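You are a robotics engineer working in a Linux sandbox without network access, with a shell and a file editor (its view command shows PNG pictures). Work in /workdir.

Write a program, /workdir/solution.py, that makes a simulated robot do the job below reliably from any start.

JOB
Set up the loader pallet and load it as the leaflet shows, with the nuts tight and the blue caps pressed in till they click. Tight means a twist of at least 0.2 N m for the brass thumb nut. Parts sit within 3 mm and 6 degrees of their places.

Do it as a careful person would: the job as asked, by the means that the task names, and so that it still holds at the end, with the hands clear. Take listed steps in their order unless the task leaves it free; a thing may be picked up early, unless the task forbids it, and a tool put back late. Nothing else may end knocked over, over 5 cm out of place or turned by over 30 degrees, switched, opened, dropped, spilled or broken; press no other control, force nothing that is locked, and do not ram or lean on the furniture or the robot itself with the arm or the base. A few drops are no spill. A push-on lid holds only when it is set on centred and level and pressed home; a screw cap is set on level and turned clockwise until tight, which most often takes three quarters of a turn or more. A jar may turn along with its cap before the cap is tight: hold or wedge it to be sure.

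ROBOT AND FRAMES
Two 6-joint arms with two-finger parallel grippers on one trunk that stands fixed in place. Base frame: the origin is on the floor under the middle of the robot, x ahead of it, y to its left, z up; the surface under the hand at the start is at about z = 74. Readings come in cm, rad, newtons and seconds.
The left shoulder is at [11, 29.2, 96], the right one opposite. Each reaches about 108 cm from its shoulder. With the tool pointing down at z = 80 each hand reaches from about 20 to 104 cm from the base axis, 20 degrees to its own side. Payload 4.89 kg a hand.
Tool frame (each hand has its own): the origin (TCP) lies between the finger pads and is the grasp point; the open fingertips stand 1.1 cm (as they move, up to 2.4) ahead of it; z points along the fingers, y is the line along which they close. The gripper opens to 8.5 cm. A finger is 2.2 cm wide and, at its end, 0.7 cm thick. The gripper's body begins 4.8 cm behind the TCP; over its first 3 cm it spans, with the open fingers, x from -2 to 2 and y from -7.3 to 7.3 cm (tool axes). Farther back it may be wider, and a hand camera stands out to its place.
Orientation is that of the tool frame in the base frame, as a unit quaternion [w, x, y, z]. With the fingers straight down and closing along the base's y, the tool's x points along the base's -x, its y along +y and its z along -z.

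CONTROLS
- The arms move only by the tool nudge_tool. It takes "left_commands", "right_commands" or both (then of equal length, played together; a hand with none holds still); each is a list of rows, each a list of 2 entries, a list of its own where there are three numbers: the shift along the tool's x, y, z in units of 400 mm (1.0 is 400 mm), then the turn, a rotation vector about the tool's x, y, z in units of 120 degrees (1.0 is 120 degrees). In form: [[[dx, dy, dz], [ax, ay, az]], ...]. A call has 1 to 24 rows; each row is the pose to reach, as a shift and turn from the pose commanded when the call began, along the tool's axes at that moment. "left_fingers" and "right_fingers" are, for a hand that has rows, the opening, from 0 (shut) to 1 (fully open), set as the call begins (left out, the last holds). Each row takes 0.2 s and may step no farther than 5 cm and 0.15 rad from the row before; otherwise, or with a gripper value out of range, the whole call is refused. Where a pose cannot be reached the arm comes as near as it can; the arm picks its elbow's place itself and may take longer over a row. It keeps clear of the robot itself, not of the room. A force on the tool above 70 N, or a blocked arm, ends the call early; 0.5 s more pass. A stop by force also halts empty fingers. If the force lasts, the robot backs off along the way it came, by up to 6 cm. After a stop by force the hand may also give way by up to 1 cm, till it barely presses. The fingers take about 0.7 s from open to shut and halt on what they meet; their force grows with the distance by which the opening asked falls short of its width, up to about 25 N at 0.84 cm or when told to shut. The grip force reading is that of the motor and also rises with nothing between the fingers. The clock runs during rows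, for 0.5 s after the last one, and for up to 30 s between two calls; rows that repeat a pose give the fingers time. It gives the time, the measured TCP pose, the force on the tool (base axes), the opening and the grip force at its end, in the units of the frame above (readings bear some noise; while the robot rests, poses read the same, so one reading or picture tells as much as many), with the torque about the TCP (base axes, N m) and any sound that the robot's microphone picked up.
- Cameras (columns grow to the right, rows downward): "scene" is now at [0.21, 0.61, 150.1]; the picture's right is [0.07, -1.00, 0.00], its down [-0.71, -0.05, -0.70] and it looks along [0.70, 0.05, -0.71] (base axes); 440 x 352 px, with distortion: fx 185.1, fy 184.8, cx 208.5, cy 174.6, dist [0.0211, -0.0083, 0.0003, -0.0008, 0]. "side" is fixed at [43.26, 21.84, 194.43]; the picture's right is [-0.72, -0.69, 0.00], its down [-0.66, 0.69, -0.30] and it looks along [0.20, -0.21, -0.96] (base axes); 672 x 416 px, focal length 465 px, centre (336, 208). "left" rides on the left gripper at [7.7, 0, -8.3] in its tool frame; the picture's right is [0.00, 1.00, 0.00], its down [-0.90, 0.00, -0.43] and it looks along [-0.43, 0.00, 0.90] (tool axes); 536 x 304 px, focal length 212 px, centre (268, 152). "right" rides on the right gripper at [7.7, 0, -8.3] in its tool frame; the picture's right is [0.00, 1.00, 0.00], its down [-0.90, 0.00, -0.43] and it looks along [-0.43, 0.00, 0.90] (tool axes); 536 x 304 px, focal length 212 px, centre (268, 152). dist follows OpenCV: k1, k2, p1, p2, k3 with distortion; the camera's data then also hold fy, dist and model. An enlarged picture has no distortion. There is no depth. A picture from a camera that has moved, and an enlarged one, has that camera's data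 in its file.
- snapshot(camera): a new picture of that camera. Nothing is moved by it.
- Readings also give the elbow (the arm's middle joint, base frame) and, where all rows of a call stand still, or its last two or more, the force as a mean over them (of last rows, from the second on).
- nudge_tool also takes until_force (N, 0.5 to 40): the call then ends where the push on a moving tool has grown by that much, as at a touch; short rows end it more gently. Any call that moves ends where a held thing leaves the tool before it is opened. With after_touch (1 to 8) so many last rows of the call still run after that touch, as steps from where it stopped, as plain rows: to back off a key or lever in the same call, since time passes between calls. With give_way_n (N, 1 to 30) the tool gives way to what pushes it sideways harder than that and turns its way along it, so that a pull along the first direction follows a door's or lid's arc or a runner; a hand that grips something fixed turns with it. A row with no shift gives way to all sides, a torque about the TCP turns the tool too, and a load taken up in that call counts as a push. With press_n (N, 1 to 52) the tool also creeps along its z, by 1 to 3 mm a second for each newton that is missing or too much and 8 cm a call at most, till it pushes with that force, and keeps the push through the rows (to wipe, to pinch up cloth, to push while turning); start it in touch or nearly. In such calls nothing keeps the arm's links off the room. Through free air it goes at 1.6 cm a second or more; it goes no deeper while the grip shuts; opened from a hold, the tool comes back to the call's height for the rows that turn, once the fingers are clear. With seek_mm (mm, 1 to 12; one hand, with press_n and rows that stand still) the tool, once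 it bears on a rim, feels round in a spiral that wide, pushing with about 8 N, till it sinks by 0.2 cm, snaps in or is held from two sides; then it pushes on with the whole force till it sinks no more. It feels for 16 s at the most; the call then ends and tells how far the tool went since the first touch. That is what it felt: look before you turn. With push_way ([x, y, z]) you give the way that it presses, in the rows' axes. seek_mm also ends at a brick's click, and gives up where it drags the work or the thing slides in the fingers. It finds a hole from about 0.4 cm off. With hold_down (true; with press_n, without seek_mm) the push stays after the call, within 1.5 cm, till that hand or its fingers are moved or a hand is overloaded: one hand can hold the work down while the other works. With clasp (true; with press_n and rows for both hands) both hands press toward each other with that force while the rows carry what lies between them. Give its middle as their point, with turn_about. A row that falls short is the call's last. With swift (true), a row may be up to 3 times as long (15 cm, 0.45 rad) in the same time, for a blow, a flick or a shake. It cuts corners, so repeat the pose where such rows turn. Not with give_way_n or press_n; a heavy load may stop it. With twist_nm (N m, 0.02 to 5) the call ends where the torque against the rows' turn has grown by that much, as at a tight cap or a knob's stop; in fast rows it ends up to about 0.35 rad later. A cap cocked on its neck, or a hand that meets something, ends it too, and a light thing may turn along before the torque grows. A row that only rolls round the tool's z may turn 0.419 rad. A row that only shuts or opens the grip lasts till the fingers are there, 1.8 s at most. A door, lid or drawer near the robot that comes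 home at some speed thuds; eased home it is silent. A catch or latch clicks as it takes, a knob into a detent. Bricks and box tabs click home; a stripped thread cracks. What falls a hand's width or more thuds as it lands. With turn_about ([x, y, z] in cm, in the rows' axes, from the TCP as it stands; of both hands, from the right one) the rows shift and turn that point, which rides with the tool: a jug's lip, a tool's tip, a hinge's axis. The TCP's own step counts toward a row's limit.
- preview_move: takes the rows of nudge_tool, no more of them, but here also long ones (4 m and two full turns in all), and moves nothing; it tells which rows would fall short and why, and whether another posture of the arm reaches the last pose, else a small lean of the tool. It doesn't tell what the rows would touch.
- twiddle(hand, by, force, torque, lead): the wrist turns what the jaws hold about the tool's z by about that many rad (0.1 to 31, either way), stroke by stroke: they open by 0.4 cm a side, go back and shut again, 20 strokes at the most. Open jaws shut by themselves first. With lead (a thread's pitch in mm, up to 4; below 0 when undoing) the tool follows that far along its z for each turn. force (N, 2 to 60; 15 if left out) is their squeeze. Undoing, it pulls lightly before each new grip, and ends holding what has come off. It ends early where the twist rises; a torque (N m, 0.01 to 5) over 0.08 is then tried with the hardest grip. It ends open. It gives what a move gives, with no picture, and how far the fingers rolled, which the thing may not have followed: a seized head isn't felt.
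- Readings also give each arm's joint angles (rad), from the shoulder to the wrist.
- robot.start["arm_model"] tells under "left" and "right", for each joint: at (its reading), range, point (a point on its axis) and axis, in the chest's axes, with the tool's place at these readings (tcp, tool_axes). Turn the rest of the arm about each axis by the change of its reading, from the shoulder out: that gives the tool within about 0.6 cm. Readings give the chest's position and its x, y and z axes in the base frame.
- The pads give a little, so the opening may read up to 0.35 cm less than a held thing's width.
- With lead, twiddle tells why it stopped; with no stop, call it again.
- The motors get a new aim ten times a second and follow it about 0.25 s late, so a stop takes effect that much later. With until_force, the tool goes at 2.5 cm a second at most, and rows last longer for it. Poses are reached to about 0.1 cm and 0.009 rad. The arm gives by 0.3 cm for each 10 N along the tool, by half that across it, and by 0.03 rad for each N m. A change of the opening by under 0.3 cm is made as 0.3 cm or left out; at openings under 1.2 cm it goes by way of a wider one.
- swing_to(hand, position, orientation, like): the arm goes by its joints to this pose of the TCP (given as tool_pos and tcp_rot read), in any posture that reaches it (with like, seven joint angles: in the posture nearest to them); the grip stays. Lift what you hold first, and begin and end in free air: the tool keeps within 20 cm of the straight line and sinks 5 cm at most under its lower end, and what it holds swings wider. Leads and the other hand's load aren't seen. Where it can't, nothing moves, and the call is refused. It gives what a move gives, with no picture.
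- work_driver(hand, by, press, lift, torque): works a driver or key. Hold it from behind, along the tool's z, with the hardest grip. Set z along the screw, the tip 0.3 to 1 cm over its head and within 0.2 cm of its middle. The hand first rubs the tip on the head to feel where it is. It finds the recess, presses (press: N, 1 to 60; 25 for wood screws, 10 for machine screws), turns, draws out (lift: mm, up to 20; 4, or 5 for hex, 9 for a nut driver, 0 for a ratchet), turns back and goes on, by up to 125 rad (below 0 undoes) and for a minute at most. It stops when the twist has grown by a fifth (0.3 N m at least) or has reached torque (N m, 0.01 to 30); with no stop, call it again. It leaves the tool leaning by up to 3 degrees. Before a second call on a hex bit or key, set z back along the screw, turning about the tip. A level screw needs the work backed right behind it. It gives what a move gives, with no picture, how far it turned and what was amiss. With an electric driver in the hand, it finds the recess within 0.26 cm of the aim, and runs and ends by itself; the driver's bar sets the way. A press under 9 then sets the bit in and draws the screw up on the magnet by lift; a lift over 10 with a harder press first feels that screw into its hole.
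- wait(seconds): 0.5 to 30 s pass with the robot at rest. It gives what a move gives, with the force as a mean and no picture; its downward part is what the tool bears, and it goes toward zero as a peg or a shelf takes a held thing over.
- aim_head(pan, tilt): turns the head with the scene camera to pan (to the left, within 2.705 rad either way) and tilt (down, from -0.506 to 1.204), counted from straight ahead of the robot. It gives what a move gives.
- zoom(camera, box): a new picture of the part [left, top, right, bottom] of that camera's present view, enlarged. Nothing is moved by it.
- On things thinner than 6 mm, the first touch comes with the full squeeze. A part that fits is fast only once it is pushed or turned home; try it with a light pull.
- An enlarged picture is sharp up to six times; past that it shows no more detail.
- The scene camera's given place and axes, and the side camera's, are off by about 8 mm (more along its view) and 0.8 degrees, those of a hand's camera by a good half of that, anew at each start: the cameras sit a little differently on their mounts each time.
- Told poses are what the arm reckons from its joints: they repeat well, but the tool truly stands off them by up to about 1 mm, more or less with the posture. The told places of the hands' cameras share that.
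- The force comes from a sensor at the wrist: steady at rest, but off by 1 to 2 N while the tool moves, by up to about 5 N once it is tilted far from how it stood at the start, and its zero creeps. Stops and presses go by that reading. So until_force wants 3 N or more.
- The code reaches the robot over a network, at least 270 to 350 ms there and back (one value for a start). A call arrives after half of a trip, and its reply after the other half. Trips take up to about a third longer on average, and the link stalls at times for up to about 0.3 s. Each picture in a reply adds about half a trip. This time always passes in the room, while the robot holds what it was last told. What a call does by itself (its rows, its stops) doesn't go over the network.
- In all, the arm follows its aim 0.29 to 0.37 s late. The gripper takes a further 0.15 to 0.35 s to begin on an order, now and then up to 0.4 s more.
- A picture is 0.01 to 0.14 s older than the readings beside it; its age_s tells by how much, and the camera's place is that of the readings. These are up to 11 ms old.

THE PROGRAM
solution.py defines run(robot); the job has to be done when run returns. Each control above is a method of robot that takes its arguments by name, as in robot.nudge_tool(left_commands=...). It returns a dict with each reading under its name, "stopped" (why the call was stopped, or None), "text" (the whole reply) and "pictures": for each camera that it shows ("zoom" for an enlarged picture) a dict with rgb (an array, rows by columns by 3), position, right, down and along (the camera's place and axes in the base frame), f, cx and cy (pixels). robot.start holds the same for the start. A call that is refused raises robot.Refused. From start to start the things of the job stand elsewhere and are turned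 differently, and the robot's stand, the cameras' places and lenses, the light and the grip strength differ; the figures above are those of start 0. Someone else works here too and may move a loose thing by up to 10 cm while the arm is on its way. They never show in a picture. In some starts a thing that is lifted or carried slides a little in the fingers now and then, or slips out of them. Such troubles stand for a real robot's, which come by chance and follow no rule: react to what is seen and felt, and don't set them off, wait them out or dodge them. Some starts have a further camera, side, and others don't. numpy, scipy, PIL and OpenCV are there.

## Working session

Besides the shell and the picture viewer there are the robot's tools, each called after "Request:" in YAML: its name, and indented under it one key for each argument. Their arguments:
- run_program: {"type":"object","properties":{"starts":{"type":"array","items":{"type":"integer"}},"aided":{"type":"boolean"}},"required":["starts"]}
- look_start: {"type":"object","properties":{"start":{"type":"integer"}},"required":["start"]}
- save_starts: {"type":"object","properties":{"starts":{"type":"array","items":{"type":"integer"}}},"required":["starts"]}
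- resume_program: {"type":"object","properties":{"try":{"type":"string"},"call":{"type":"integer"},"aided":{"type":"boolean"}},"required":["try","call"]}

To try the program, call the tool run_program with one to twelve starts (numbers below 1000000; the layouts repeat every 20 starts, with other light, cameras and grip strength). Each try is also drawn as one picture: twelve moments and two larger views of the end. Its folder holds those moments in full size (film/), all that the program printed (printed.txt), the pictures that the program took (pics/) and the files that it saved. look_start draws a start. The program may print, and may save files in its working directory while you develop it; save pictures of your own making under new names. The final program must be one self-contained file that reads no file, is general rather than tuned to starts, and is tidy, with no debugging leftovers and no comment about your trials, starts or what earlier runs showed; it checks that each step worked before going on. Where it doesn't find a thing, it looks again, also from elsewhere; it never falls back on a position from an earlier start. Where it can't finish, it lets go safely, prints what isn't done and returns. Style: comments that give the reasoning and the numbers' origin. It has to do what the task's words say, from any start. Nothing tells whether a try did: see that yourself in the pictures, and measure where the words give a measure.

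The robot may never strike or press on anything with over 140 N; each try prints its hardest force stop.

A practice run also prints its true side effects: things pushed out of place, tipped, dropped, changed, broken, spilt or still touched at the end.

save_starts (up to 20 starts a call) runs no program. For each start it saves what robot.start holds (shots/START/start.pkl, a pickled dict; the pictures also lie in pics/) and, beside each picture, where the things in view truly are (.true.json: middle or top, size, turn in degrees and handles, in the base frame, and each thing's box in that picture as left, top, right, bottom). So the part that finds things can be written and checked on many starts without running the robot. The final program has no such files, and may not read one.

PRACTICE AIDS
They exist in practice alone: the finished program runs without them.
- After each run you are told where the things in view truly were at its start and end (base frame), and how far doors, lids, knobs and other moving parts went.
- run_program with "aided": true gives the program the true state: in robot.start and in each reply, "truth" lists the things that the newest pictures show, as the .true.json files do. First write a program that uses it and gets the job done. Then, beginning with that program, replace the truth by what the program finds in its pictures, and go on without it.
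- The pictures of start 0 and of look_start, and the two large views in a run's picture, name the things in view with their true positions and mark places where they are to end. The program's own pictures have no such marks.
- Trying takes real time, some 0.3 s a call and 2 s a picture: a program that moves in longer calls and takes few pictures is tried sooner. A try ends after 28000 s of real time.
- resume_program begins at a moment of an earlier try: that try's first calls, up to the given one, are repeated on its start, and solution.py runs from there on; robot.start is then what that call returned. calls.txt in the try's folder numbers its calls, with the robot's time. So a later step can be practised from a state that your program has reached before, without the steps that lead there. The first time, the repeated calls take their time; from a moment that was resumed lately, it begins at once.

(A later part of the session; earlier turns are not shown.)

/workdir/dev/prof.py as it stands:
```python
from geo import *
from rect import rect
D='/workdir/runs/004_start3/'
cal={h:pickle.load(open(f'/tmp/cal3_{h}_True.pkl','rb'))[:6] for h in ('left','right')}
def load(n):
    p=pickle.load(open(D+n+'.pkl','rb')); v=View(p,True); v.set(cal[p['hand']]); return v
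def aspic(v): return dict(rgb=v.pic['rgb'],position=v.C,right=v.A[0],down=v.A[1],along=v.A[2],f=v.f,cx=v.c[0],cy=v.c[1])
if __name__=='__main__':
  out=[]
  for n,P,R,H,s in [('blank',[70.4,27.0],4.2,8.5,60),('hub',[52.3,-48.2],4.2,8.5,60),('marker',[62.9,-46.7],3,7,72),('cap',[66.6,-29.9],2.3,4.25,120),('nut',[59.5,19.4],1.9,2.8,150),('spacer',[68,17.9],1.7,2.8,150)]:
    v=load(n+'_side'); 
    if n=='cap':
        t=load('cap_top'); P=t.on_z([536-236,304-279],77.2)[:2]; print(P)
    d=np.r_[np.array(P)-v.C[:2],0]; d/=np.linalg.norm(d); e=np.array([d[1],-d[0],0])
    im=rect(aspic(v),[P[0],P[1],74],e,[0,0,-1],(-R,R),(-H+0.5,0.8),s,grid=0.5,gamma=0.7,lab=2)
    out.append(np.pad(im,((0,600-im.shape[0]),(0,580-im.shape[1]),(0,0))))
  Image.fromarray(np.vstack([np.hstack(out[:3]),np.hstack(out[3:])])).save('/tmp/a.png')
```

View /tmp/a.png

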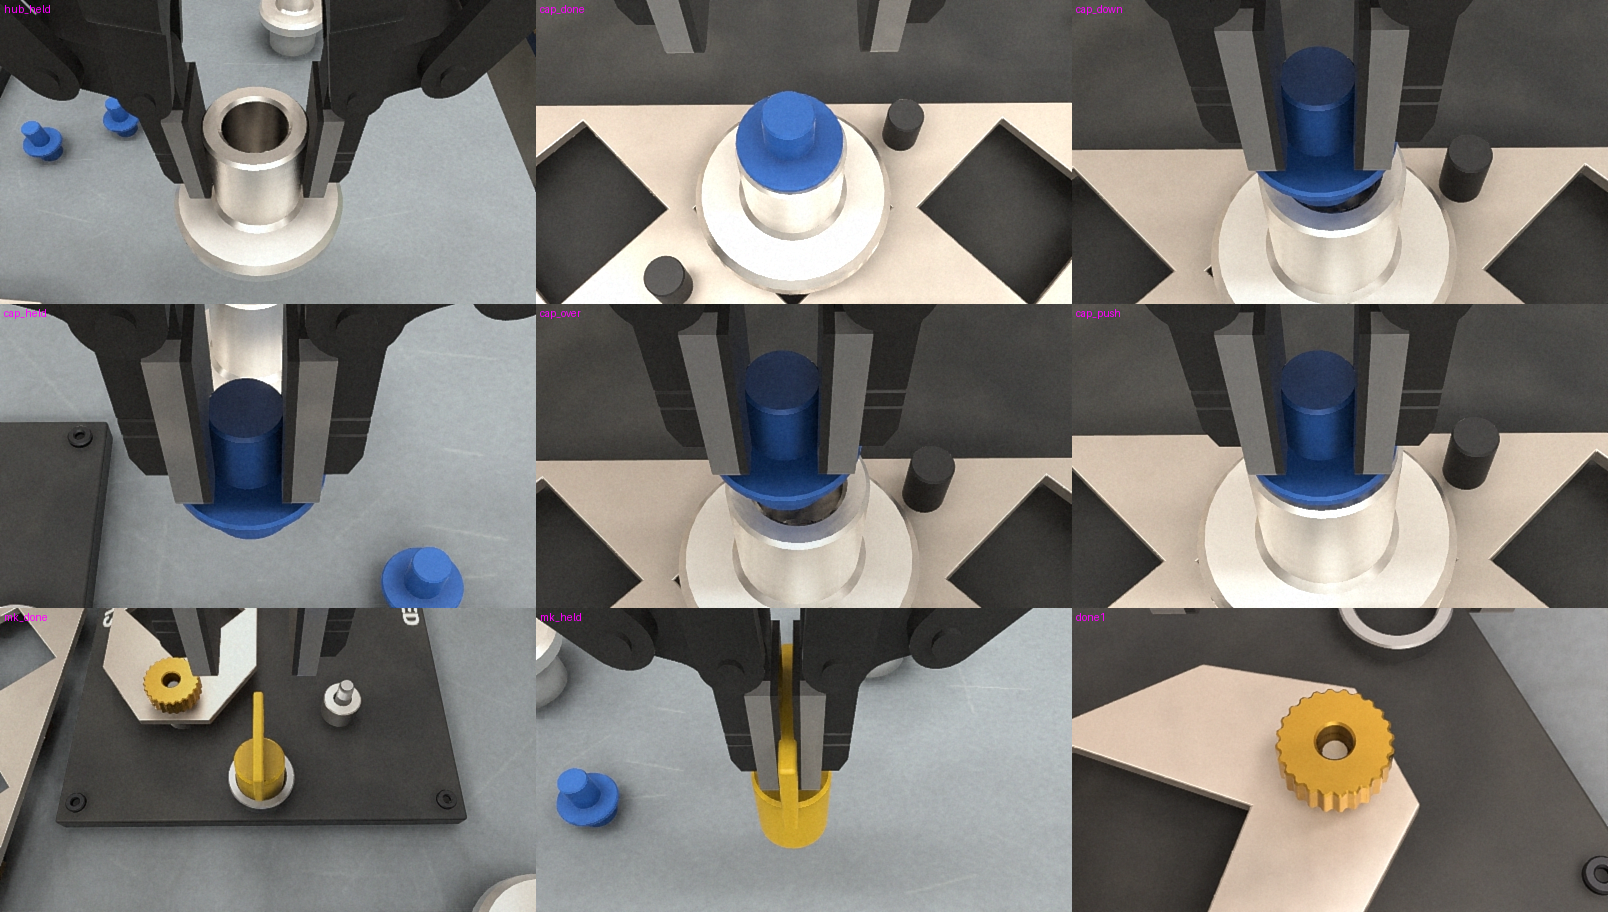

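```bash
cd /workdir; ls; ls dev runs; wc -l dev/*.py; cat dev/base.py dev/base2.py
```

```text
dev
pics
runs
shots
solution.py
start0
dev:
ba1.py
base.py
base2.py
geo.py
lathe.py
mont.py
prof.py
prof2.py
prof3.py
rect.py
sv.py

runs:
002_start0
003_start0
004_start3
005_start3
006_start0
006_start14
006_start16
006_start6
007_start3
008_start3
009_start3
   57 dev/ba1.py
   64 dev/base.py
   31 dev/base2.py
   61 dev/geo.py
   28 dev/lathe.py
   13 dev/mont.py
   17 dev/prof.py
   26 dev/prof2.py
   22 dev/prof3.py
   20 dev/rect.py
   14 dev/sv.py
  353 total
import numpy as np, cv2, pickle, math
from scipy.spatial.transform import Rotation as Rot
from PIL import Image

def q2R(q):
    return Rot.from_quat([q[1], q[2], q[3], q[0]]).as_matrix()
def R2q(R):
    x,y,z,w = Rot.from_matrix(R).as_quat(); return [float(w),float(x),float(y),float(z)]
DOWN = np.diag([-1.0, 1.0, -1.0])
def Rz(a): return Rot.from_euler('z', a, degrees=True).as_matrix()
def Ry(a): return Rot.from_euler('y', a, degrees=True).as_matrix()
def Rx(a): return Rot.from_euler('x', a, degrees=True).as_matrix()

class Bot:
    def __init__(s, robot):
        s.r = robot; s.last = robot.start; s.n=0
    def pose(s, h):
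        return np.array(s.last[h+'_tool_pos'], float), q2R(s.last[h+'_tcp_rot'])
    def rows(s, h, p, R, step=4.0, rstep=0.12):
        p0, R0 = s.pose(h)
        d = R0.T @ (np.array(p, float) - p0); rv = Rot.from_matrix(R0.T @ R).as_rotvec()
        n = max(1, int(math.ceil(max(np.linalg.norm(d)/step, np.linalg.norm(rv)/rstep))))
        return [[list(map(float,d*k/n/40)), list(map(float,rv*k/n/(2*np.pi/3)))] for k in range(1, n+1)]
    def move(s, h, p, R, fingers=None, step=4.0, **kw):
        while True:
            rows = s.rows(h, p, R, step)
            a = {h+'_commands': rows[:24]}
            if fingers is not None: a[h+'_fingers'] = fingers
            s.last = s.r.nudge_tool(**a, **kw)
            if len(rows) <= 24 or s.last['stopped']: break
        print('move', h, np.round(p,2), '->', s.last[h+'_tool_pos'], s.last['stopped'], s.last[h+'_force'], s.last[h+'_width'], list(s.last.get('pictures',{})))
        return s.last
    def save(s, name, pic):
        Image.fromarray(pic['rgb']).save(name+'.png')
        pickle.dump(pic, open(name+'.pkl','wb'))
    def zoom(s, cam, box, name):
        r = s.r.zoom(camera=cam, box=[int(b) for b in box]); p = r['pictures']['zoom']
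        print(name, p['rgb'].shape, {k:v for k,v in p.items() if k!='rgb'})
        s.save(name, p); return p
    def snap(s, cam, name):
        r = s.r.snapshot(camera=cam); p = r['pictures'][cam]
        s.save(name, p); return p

def project(pic, P):
    d = np.asarray(P, float) - pic['position']
    z = d @ pic['along']
    return np.stack([pic['cx'] + pic['f']*(d @ pic['right'])/z, pic['cy'] + pic['f']*(d @ pic['down'])/z], -1)
CAMP = np.array([7.7, 0, -8.3]); CAMA = np.array([-0.4298, 0, 0.9029]); CAMD = np.array([-0.9029, 0, -0.4298])
def handpic(b, h):
    p, R = b.pose(h)
    return dict(position=p + R @ CAMP, right=R[:,1], down=R @ CAMD, along=R @ CAMA, f=211.96, cx=268., cy=152.)
def zoom_at(b, h, P, k, name):
    u, v = project(handpic(b, h), P)
    w, hh = 536/k, 304/k
    u = min(max(u, w/2), 536-w/2); v = min(max(v, hh/2), 304-hh/2)
    r = b.r.zoom(camera=h, box=[int(round(x)) for x in (u-w/2, v-hh/2, u+w/2, v+hh/2)]); p = r['pictures']['zoom']
    p = dict(p); p['tool'] = b.pose(h); p['hand']=h; p['width']=b.last[h+'_width']; p['q']=b.last[h+'_joint angles']
    b.save(name, p); return p
def look(b, h, P, dist, yaw, tilt, fingers=None, off=0):
    # camera axis through P; tilt: tool's fingers lean outward
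    R = Rz(yaw) @ Ry(-tilt) @ DOWN
    a = R @ Rot.from_euler('y', off, degrees=True).apply(CAMA)
    p = np.array(P, float) - a*dist - R @ CAMP
    b.move(h, p, R, fingers); b.last = b.r.wait(seconds=0.5)

class Arm:
    def __init__(s, b, h):
        s.b, s.h = b, h; s.cmd = b.pose(h)
    def call(s, poses, fingers=None, tag='', **kw):
        p0, R0 = s.cmd
        rows = [[list(map(float, R0.T@(p-p0)/40)), list(map(float, Rot.from_matrix(R0.T@R).as_rotvec()/(2*np.pi/3)))] for p,R in poses]
        a = {s.h+'_commands': rows}
        if fingers is not None: a[s.h+'_fingers'] = float(np.clip(fingers/8.5,0,1))
        r = s.b.last = s.b.r.nudge_tool(**a, **kw)
        s.cmd = poses[-1]
        m = s.b.pose(s.h)
        if r['stopped'] or np.linalg.norm(m[0]-s.cmd[0])>0.3 or 'press_n' in kw: s.cmd = m
        if tag: s.say(tag)
        return r
    def say(s, tag):
        r=s.b.last; h=s.h
        extra=[l for l in r['text'].split('\n') if not l.startswith(('left','right','t:','chest','head'))]
        print(tag, r['t'], r[h+'_tool_pos'], 'F', r[h+'_force'], 'M', r[h+'_moment'], 'w', r[h+'_width'], r[h+'_grasp_force'], [e[:230] for e in extra])
    def go(s, p, R=None, fingers=None, step=4.5, hold=0, tag='', **kw):
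        p=np.array(p,float); p0,R0=s.cmd; R = R0 if R is None else R
        w = Rot.from_matrix(R0.T@R).as_rotvec()
        n = max(1,int(math.ceil(max(np.linalg.norm(p-p0)/step, np.linalg.norm(w)/0.14))))
        poses=[(p0+(p-p0)*k/n, R0@Rot.from_rotvec(w*k/n).as_matrix()) for k in range(1,n+1)]+[(p,R)]*hold
        for i in range(0,len(poses),24):
            r=s.call(poses[i:i+24], fingers, tag if i+24>=len(poses) else '', **kw)
        return r
    def grip(s, w, tag=''):
        return s.call([s.cmd]*3, w, tag)
    def rel(s, d, **kw): return s.go(s.cmd[0]+d, **kw)
def tip(w): return -3.27+np.sqrt(5.715**2-(w/2-0.5)**2)
```

```bash
cd /workdir; cat dev/geo.py dev/lathe.py dev/ba1.py; cat dev/sv.py dev/rect.py dev/mont.py
```

```text
import sys; sys.path.insert(0,'/workdir/dev')
from base import *
from scipy.optimize import least_squares
CAM_AT = np.array([7.70, 0, -8.29])
sa = 0.4303; ca = np.sqrt(1-sa*sa)
CAM_AXES = np.array([[0,1,0],[-ca,0,-sa],[-sa,0,ca]])  # rows right, down, along in tool
def rv(v): return Rot.from_rotvec(v).as_matrix()
class View:
    def __init__(s, pic, use_tool=False):
        s.pic=pic
        s.img = pic['rgb'].astype(np.float32)
        A = np.array([pic['right'], pic['down'], pic['along']]); U,_,Vt = np.linalg.svd(A); A = U@Vt
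        s.Rt = A.T @ CAM_AXES
        s.pt = pic['position'] - s.Rt @ CAM_AT
        if use_tool: s.pt = pic['tool'][0]
        s.f, s.c = pic['f'], np.array([pic['cx'], pic['cy']])
        s.set(np.zeros(6)); s._g={}
    def set(s, cal):
        s.C = s.pt + s.Rt @ (CAM_AT + cal[:3]); s.A = CAM_AXES @ rv(cal[3:6]).T @ s.Rt.T
    def project(s, X):
        d = (X - s.C) @ s.A.T
        return s.c + s.f*d[...,:2]/d[...,2:]
    def ray(s, uv):
        uv=np.asarray(uv,float); d=np.concatenate([(uv-s.c)/s.f, np.ones(uv.shape[:-1]+(1,))],-1)
        return d @ s.A
    def on_z(s, uv, z):
        d=s.ray(uv); return s.C + d*((z-s.C[2])/d[...,2:])
    def grad(s, sig):
        if sig not in s._g:
            b = cv2.GaussianBlur(s.img, (0,0), sig)
            s._g[sig] = (cv2.Sobel(b,-1,1,0,ksize=3)/8, cv2.Sobel(b,-1,0,1,ksize=3)/8)
        return s._g[sig]
    def resp(s, uv, n, sig):
        gx, gy = s.grad(sig); m=(uv-0.5).astype(np.float32); sh=m.shape[:-1]
        m=m.reshape(-1, sh[-1], 2)
        a = cv2.remap(gx, m, None, cv2.INTER_LINEAR).reshape(sh+(3,)); b = cv2.remap(gy, m, None, cv2.INTER_LINEAR).reshape(sh+(3,))
        return a*n[...,:1] + b*n[...,1:]
    def normals(s, X, T):
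        uv = s.project(X); t = s.project(X+0.01*T)-uv; t/=np.linalg.norm(t,axis=-1,keepdims=True)+1e-12
        return uv, np.stack([t[...,1], -t[...,0]], -1)
    def inside(s, uv, m=2):
        return (uv[...,0]>m)&(uv[...,0]<s.img.shape[1]-m)&(uv[...,1]>m)&(uv[...,1]<s.img.shape[0]-m)
    def snap(s, uv, n, reach, sig=1.0):
        o = np.linspace(-reach, reach, int(reach*4)+1); st=o[1]-o[0]
        r = np.linalg.norm(s.resp(uv[:,None]+o[None,:,None]*n[:,None], n[:,None], sig),axis=-1)
        pk = (r[:,1:-1]>=r[:,:-2])&(r[:,1:-1]>r[:,2:])
        w = r[:,1:-1]*pk*np.exp(-0.5*(o[1:-1]/(0.6*reach))**2)
        k = w.argmax(1)+1; i=np.arange(len(k))
        a,b,c = r[i,k-1], r[i,k], r[i,k+1]
        d = o[k]+st*0.5*(a-c)/np.minimum(a-2*b+c,-1e-6)
        ok = (w.max(1)>0)&s.inside(uv,reach)
        return np.where(ok,d,0), np.where(ok,b,0)
def circle(c, r, n=48):
    a=np.arange(n)*2*np.pi/n
    return np.array(c)+r*np.stack([np.cos(a),np.sin(a),0*a],1), np.stack([-np.sin(a),np.cos(a),0*a],1)
def draw(v, uv, scale=1, col=(0,255,0), im=None):
    if im is None: im=cv2.resize(v.img.clip(0,255).astype(np.uint8),None,fx=scale,fy=scale,interpolation=cv2.INTER_CUBIC)
    for p in uv:
        x,y=int(p[0]*scale),int(p[1]*scale)
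        if 0<=x<im.shape[1] and 0<=y<im.shape[0]: im[y,x]=col
    return im
from geo import *
def lathe_template(prof, C, step=0.15):
    """visible edge samples as (vertex a, vertex b, t, theta, is_circle)"""
    prof=np.array(prof,float); out=[]
    rho=np.hypot(C[0],C[1]); phi=np.arctan2(C[1],C[0])
    for i,(r,z) in enumerate(prof):
        if r>0.05:
            n=int(max(24,min(80,2*np.pi*r/step)))
            out+=[(i,i,0,a,1) for a in np.arange(n)*2*np.pi/n]
        j=(i+1)%len(prof); r2,z2=prof[j]; L=np.hypot(r2-r,z2-z); nr,nz=(z2-z)/L,-(r2-r)/L
        if nr>0.5 and L>0.3:
            c=(r-nz*(C[2]-z)/nr)/max(rho,1e-6)
            if abs(c)<0.95:
                m=int(max(2,L/step))
                for sg in (1,-1): out+=[(i,j,(k+0.5)/m,phi+sg*np.arccos(c),0) for k in range(m)]
    t=np.array(out); X,T=lathe_pts(prof,t)
    S=100; mask=np.zeros((int(prof[:,1].max()*S)+6,int(prof[:,0].max()*S)+6),np.uint8)
    cv2.fillPoly(mask,[np.round((prof*S+[0,1])).astype(np.int32)],1); mask=cv2.erode(mask,np.ones((3,3)),iterations=1)
    d=C-X; d/=np.linalg.norm(d,axis=1,keepdims=True)
    s=np.r_[np.arange(0.03,0.5,0.03),np.arange(0.5,9,0.08)]
    Q=X[:,None]+s[None,:,None]*d[:,None]
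    ri=np.clip(np.round(np.hypot(Q[...,0],Q[...,1])*S).astype(int),0,mask.shape[1]-1); zi=np.clip(np.round(Q[...,2]*S).astype(int)+1,0,mask.shape[0]-1)
    return t[~mask[zi,ri].any(1)]
def lathe_pts(prof,t):
    a=prof[t[:,0].astype(int)]; b=prof[t[:,1].astype(int)]; p=a+(b-a)*t[:,2:3]; c,s=np.cos(t[:,3]),np.sin(t[:,3])
    X=np.stack([p[:,0]*c,p[:,0]*s,p[:,1]],1); d=b-a
    T=np.where(t[:,4:5]>0,np.stack([-s,c,0*s],1),np.stack([d[:,0]*c,d[:,0]*s,d[:,1]],1))
    return X,T/np.linalg.norm(T,axis=1,keepdims=True)
from geo import *
import glob
np.set_printoptions(suppress=True, linewidth=200, precision=3)
D='/workdir/runs/005_start3/'
feats = dict(fl=[59.6,9.7,78.1], bl=[68.4,9.7,78.1], fr=[59.5,-17.85,78.1], br=[68.3,-17.9,78.1], ring=[63.9,-21.5,76])
names=list(feats)
obs=[]
for f in sorted(glob.glob(D+'c_*.pkl')):
    n=f[:-4].split('_')[-1]
    if n=='all': continue
    pic=pickle.load(open(f,'rb')); v=View(pic)
    P=np.array(feats[n]); 
    rs=[0.29] if n!='ring' else [1.25,1.62]
    best=None
    g=np.arange(-1.4,1.4,0.03); G=np.stack(np.meshgrid(g,g),-1).reshape(-1,2); G=np.c_[G,0*G[:,0]]
    sc=0
    for k,r in enumerate(rs):
        X,T=circle(P,r,24); uv,nn=v.normals(X[None]+G[:,None],T[None])
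        cen=v.project(P+G)[:,None]; sgn=np.sign(((uv-cen)*nn).sum(-1))*(1 if (n=='ring' and k==0) else -1)
        rr=v.resp(uv,nn,1.5).mean(-1)*sgn
        sc=sc+np.tanh(rr/6).mean(1)/len(rs)
    P=P+G[sc.argmax()]
    if sc.max()<0.6: print('weak',f[-18:],sc.max()); continue
    r_=list(rs)
    for reach in (4,3,2,2):
        M=[]
        for r in r_:
            X,T=circle(P,r); uv,nn=v.normals(X,T); d,w=v.snap(uv,nn,reach); M.append((uv+d[:,None]*nn,nn,np.minimum(w/8,1)))
        def res(x):
            return np.concatenate([((v.project(circle([x[0],x[1],P[2]],x[2+i])[0])-m[0])*m[1]).sum(1)*m[2] for i,m in enumerate(M)])
        o=least_squares(res,np.r_[P[:2],r_],loss='cauchy',f_scale=0.4); P[:2]=o.x[:2]; r_=list(o.x[2:])
    obs.append((pic,n,v.project(P),f.split('/')[-1][:-4],M))
    #print(f[-18:],P,r_,sc.max())
pickle.dump(obs,open('/tmp/obs.pkl','wb'))
for use_tool in (False,True):
  for h in ('left','right'):
    O=[(View(o[0],use_tool),)+o[1:] for o in obs if o[0]['hand']==h]
    def res(x):
        out=[]
        for v,n,uv,_,M in O:
            v.set(x[:6]); P=x[6+3*names.index(n):9+3*names.index(n)]
            out.append((v.project(P)-uv)*np.linalg.norm(P-v.C)/v.f*10)
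        return np.concatenate(out)
    x0=np.r_[np.zeros(6),np.concatenate([feats[n] for n in names])]
    o=least_squares(res,x0,loss="cauchy",f_scale=0.3)
    print(use_tool,h,'cal',o.x[:3],np.degrees(o.x[3:6]),'rms mm',np.sqrt((o.fun**2).mean()), 'med',np.median(abs(o.fun)))
    F=o.x[6:].reshape(-1,3); print(F)
    print('dist',np.linalg.norm(F[0]-F[1]),np.linalg.norm(F[2]-F[3]),np.linalg.norm(F[0]-F[2]),np.linalg.norm(F[1]-F[3]),np.linalg.norm(F[4,:2]-F[:4,:2].mean(0)))
    if not use_tool: print(' '.join('%s %s'%(a[3][2:],b.round(2)) for a,b in zip(O,o.fun.reshape(-1,2))))
    pickle.dump(o.x,open(f'/tmp/cal3_{h}_{use_tool}.pkl','wb'))
    for nm in ('fr','ring'):
        rr=[]
        for v,n,uv,_,M in O:
            if n==nm:
                P=F[names.index(n)]
                rr.append([np.median(np.linalg.norm(v.on_z(m[0],P[2])-v.on_z(uv,P[2]),axis=1)) for m in M])
        print(nm,np.median(rr,0),np.std(rr,0))
from geo import *
def merge(p):
    k=int(round(len(p['tiles'])**0.5)); H,W=p['rgb'].shape[:2]
    big=np.zeros((H*k,W*k,3),np.float32)
    for n,t in enumerate(p['tiles']):
        i,j=divmod(n,k); ref=p['rgb'][H*i//k:H*(i+1)//k,W*j//k:W*(j+1)//k].astype(np.float32); a=t['rgb'].astype(np.float32)
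        sm=cv2.resize(a,ref.shape[1::-1],interpolation=cv2.INTER_AREA); ok=(ref.max(2)<240)&(sm.max(2)<240)&(ref.min(2)>30)
        g=np.median(ref[ok]/sm[ok],axis=0)
        big[H*i:H*(i+1),W*j:W*(j+1)]=a*g
    q=dict(p); q['rgb']=big.clip(0,255).astype(np.uint8); q['f']=p['tiles'][0]['f']; q['cx']=p['cx']*k; q['cy']=p['cy']*k
    return q
if __name__=='__main__':
    ims=[merge(pickle.load(open(f'../runs/006_start{s}/s{n}.pkl','rb')))['rgb'][::-1,::-1] for s,n in [(0,1),(6,1),(16,3),(6,2)]]
    Image.fromarray(np.vstack([np.hstack(ims[:2]),np.hstack(ims[2:])])).resize((1900,1078)).save('/tmp/a.png')
import sys; sys.path.insert(0,'/workdir/dev')
from base import *
def rect(pic, O, ex, ey, xr, yr, s, grid=1.0, gamma=1.0, lab=2):
    xs=np.arange(xr[0],xr[1],1/s); ys=np.arange(yr[0],yr[1],1/s)
    X,Y=np.meshgrid(xs,ys)
    P=np.array(O)+X[...,None]*np.array(ex)+Y[...,None]*np.array(ey)
    uv=(project(pic,P)-0.5).astype(np.float32)
    im=cv2.remap(pic['rgb'],uv[...,0],uv[...,1],cv2.INTER_CUBIC)
    im=(255*(im/255.)**gamma).astype(np.uint8)
    ov=im.copy()
    for g in np.arange(np.ceil(xr[0]/grid)*grid,xr[1],grid):
        c=int(round((g-xr[0])*s)); cv2.line(ov,(c,0),(c,im.shape[0]),(255,0,0) if abs(g)<1e-6 else (0,255,0),1)
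    for g in np.arange(np.ceil(yr[0]/grid)*grid,yr[1],grid):
        c=int(round((g-yr[0])*s)); cv2.line(ov,(0,c),(im.shape[1],c),(255,0,0) if abs(g)<1e-6 else (0,255,0),1)
    im=cv2.addWeighted(im,0.7,ov,0.3,0)
    for g in np.arange(np.ceil(yr[0]/grid/lab)*grid*lab,yr[1],grid*lab):
        cv2.putText(im,'%g'%g,(0,int((g-yr[0])*s)+4),0,0.35,(255,255,0))
    for g in np.arange(np.ceil(xr[0]/grid/lab)*grid*lab,xr[1],grid*lab):
        cv2.putText(im,'%g'%g,(int((g-xr[0])*s)-4,10),0,0.35,(255,255,0))
    return im
import sys
from PIL import Image, ImageDraw
import os
out=sys.argv[1]; cols=int(sys.argv[2]); fs=sys.argv[3:]
rot = os.environ.get('ROT','1')=='1'; sc=float(os.environ.get('SC','1'))
ims=[Image.open(f).convert('RGB') for f in fs]
ims=[i.rotate(180) if rot else i for i in ims]
if sc!=1: ims=[i.resize((int(i.width*sc),int(i.height*sc)),Image.LANCZOS) for i in ims]
W=max(i.width for i in ims);H=max(i.height for i in ims)
m=Image.new('RGB',(W*cols,H*((len(ims)+cols-1)//cols)))
for k,i in enumerate(ims):
    m.paste(i,((k%cols)*W,(k//cols)*H)); ImageDraw.Draw(m).text(((k%cols)*W+4,(k//cols)*H+3),os.path.basename(fs[k])[:-4],fill=(255,0,255))
m.save(out)
```

```bash
cd /workdir; sed -n '/def run/,$p' solution.py; ls shots/3 shots/3/pics; cat shots/3/pics/*scene.true.json | head -80; ls runs/006_start0 runs/009_start3
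```

```text
def run(robot):
    b = Bot(robot); L = Arm(b,'left'); Rr = Arm(b,'right')
    studs=[[59.61,9.79],[68.40,9.78],[59.58,-17.81],[68.38,-17.82]]
    st=studs[0]
    L.go(st+[88],Rz(140)@DOWN,4); L.go(st+[80.1],hold=2); L.grip(0,'grip')
    def roll(a, st, **kw):
        n=int(np.ceil(abs(a)/st)); p,R=L.cmd
        r=L.call([(p,R@Rot.from_rotvec([0,0,a*k/n]).as_matrix()) for k in range(1,n+1)],**kw); print(yawof(b.pose('left')[1]),end=' '); L.say('roll'); return r
    for i in range(3):
        r=roll(1.5,0.2,twist_nm=0.1)
        if r['stopped']: break
    for i in range(8):
        roll(0.1,0.05)
    L.grip(4); L.rel([0,0,8]); L.go([50,40,100],DOWN)
    R=Rr; pc=[59.595,-4.01]
    hub=[52.28,-48.22]
    R.go(hub+[92],DOWN,4.6); R.go(hub+[78.6+tip(3.2)],step=2); R.grip(0,'grip'); R.rel([0,0,8],hold=2,tag='lift'); zoom_at(b,'right',b.pose('right')[0]+[0,0,3],1.6,'hub_held')
    R.go(pc+[R.cmd[0][2]]); R.rel([0,0,-4.3],tag='over'); R.rel([0,0,-3.2],step=0.3,until_force=5,tag='down'); R.grip(4.6); R.rel([0,0,8])
    cap=[64.09,-30.43]
    R.go(cap+[90],DOWN,2.8); R.go(cap+[75.55+tip(1.4)],step=2); R.grip(0,'grip'); R.rel([0,0,11],hold=2,tag='lift'); zoom_at(b,'right',b.pose('right')[0]+[0,0,-2],3,'cap_held')
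    p=b.pose('right')[0]; R.go(pc+[89]); R.go(pc+[82.4+0.3+1.55+tip(1.4)],hold=2,tag='over'); zoom_at(b,'right',b.pose('right')[0]+[0,0,-3],3,'cap_over')
    R.rel([0,0,-1.6],step=0.15,until_force=4,tag='down'); zoom_at(b,'right',b.pose('right')[0]+[0,0,-3],3,'cap_down')
    for i in range(8):
        R.rel([0,0,-0.15],hold=2,tag='push')
    zoom_at(b,'right',b.pose('right')[0]+[0,0,-3],3,'cap_push')
    R.grip(2.8); R.rel([0,0,6]); zoom_at(b,'right',pc+[82],3,'cap_done')
    mk=[62.88,-46.66]
    R.go(mk+[92],DOWN,2); R.go(mk+[77.5+tip(0.4)],step=2); R.grip(0,'grip'); R.rel([0,0,6],hold=2,tag='lift'); zoom_at(b,'right',b.pose('right')[0]+[0,0,-2],2,'mk_held')
    ring=[63.96,-21.91]
    R.go(ring+[86],Rz(90)@DOWN); R.rel([0,0,-3.7],tag='over'); R.rel([0,0,-1.6],step=0.15,until_force=4,tag='down'); R.grip(2); R.rel([0,0,8]);  zoom_at(b,'right',ring+[78],2,'mk_done')
shots/3:
pics
start.pkl

shots/3/pics:
000_left.json
000_left.png
000_left.true.json
000_right.json
000_right.png
000_right.true.json
000_scene.json
000_scene.png
000_scene.true.json
000_side.json
000_side.png
000_side.true.json
{"time_s": 0.0, "things": [{"name": "plate spacer", "centre": [68.0, 17.9, 74.8], "size": [2.0, 2.0, 1.5], "yaw": -39.0, "tilt": 0, "foot_top_z": [74.0, 75.5]}, {"name": "plate spacer", "centre": [55.1, 36.4, 74.8], "size": [2.0, 2.0, 1.5], "yaw": -172.0, "tilt": 0, "foot_top_z": [74.0, 75.5]}, {"name": "plate spacer", "centre": [78.8, 42.0, 74.8], "size": [2.0, 2.0, 1.5], "yaw": -46.0, "tilt": 0, "foot_top_z": [74.0, 75.5]}, {"name": "plate spacer", "centre": [76.4, 35.7, 74.8], "size": [2.0, 2.0, 1.5], "yaw": -23.0, "tilt": 0, "foot_top_z": [74.0, 75.5]}, {"name": "pocket plate", "centre": [45.6, 11.6, 76.5], "size": [30.6, 8.4, 2.3], "yaw": 80.0, "tilt": 0, "foot_top_z": [75.4, 77.7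], "box": [142, 175, 211, 197]}, {"name": "pocket plate", "centre": [47.7, -22.0, 76.5], "size": [30.6, 8.4, 2.3], "yaw": -95.0, "tilt": 0, "foot_top_z": [75.4, 77.7], "box": [217, 170, 284, 186]}, {"name": "cast blank", "centre": [47.5, 40.7, 77.7], "size": [6.7, 6.7, 7.3], "yaw": 104.0, "tilt": 0, "foot_top_z": [74.0, 81.3], "box": [102, 175, 119, 192]}, {"name": "finished hub", "centre": [75.8, -30.2, 77.6], "size": [6.6, 6.6, 7.2], "yaw": -147.0, "tilt": 0, "foot_top_z": [74.0, 81.2], "box": [249, 125, 262, 141]}, {"name": "cast blank", "centre": [70.4, 27.0, 77.7], "size": [6.7, 6.7, 7.3], "yaw": -98.0, "tilt": 0, "foot_top_z": [74.0, 81.3], "box": [141, 137, 155, 153]}, {"name": "finished hub", "centre": [78.4, -51.2, 77.6], "size": [6.6, 6.6, 7.2], "yaw": 78.0, "tilt": 0, "foot_top_z": [74.0, 81.2], "box": [286, 121, 298, 136]}, {"name": "cast blank", "centre": [59.4, 48.9, 77.7], "size": [6.7, 6.7, 7.3], "yaw": -103.0, "tilt": 0, "foot_top_z": [74.0, 81.3], "box": [91, 156, 107, 171]}, {"name": "finished hub", "centre": [52.3, -48.2, 77.6], "size": [6.6, 6.6, 7.2], "yaw": -2.0, "tilt": 0, "foot_top_z": [74.0, 81.2], "box": [296, 158, 311, 173]}, {"name": "yellow lot marker", "centre": [62.9, -46.7, 76.9], "size": [4.0, 2.4, 5.8], "yaw": 180.0, "tilt": 0, "foot_top_z": [74.0, 79.8], "box": [288, 143, 296, 155]}, {"name": "brass thumb nut", "centre": [73.8, 16.8, 74.8], "size": [2.7, 2.7, 1.6], "yaw": 4.0, "tilt": 0, "foot_top_z": [74.0, 75.6], "box": [167, 140, 172, 145]}, {"name": "brass thumb nut", "centre": [59.2, 29.3, 74.8], "size": [2.7, 2.7, 1.6], "yaw": -104.0, "tilt": 0, "foot_top_z": [74.0, 75.6], "box": [139, 162, 145, 168]}, {"name": "brass thumb nut", "centre": [59.5, 19.4, 74.8], "size": [2.7, 2.7, 1.6], "yaw": 174.0, "tilt": 0, "foot_top_z": [74.0,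 75.6], "box": [159, 161, 165, 166]}]}runs/006_start0:
calls.txt
film
film.png
pics
printed.txt
s0.pkl
s1.pkl
s2.pkl
s3.pkl
solution.py

runs/009_start3:
calls.txt
cap_done.pkl
cap_done.png
cap_down.pkl
cap_down.png
cap_held.pkl
cap_held.png
cap_over.pkl
cap_over.png
cap_push.pkl
cap_push.png
film
film.png
hub_held.pkl
hub_held.png
mk_done.pkl
mk_done.png
mk_held.pkl
mk_held.png
pics
printed.txt
solution.py
```

View /workdir/start0/pics/000_side.png

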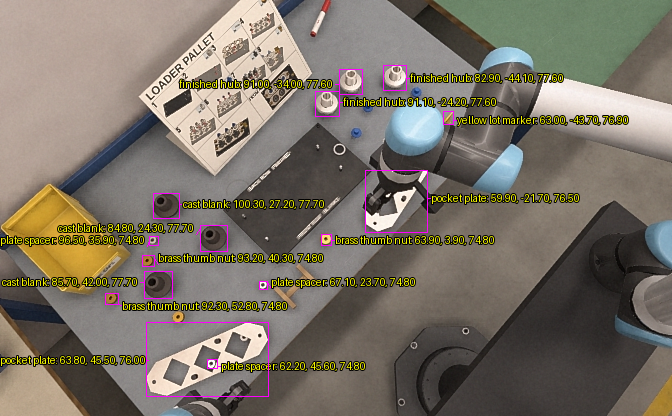

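```bash
cd /workdir/dev; python3 sv.py; cat prof3.py
```

```text
from prof import *
from lathe import *
np.set_printoptions(suppress=True, linewidth=200, precision=3)
def poly(pts,z,step=0.3):
    X=[];T=[]
    for a,b in zip(pts,pts[1:]+pts[:1]):
        a=np.array(a,float);b=np.array(b,float);n=8
        for k in range(n): X.append(np.r_[a+(b-a)*(0.08+0.84*k/(n-1)),z]);T.append(np.r_[(b-a)/np.linalg.norm(b-a),0])
    return np.array(X),np.array(T)
def plate(g):
    L,W,ex,ey,pitch,dg,hx,hr,px,py,pr,ph=g
    parts=[poly([(L,-ey),(L,ey),(ex,W),(-ex,W),(-L,ey),(-L,-ey),(-ex,-W),(ex,-W)],0)]
    for c in (-pitch,0,pitch): parts.append(poly([(c+dg,0),(c,dg),(c-dg,0),(c,-dg)],0))
    for s in (-1,1): parts+= [circle([s*hx,0,0],hr,24),circle([s*px,s*py,ph],pr,24)]
    return np.vstack([p[0] for p in parts]),np.vstack([p[1] for p in parts])
v=load('plate_top')
e=np.array([np.cos(np.radians(80)),np.sin(np.radians(80)),0]); f=np.array([-e[1],e[0],0])
im1=rect(aspic(v),[45.6,11.6,75.8],e,-f,(-17,17),(-6,6),45,grid=1,lab=2)
v2=load('pal2')
im2=rect(aspic(v2),[63.98,-4.01,75.2],[0,-1,0],[-1,0,0],(-22,22),(-13,13),34.77,grid=1,lab=2,gamma=0.7)
W=min(im1.shape[1],im2.shape[1])
Image.fromarray(np.vstack([im1[:,:W],im2[:,:W]])).save('/tmp/a.png')
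```

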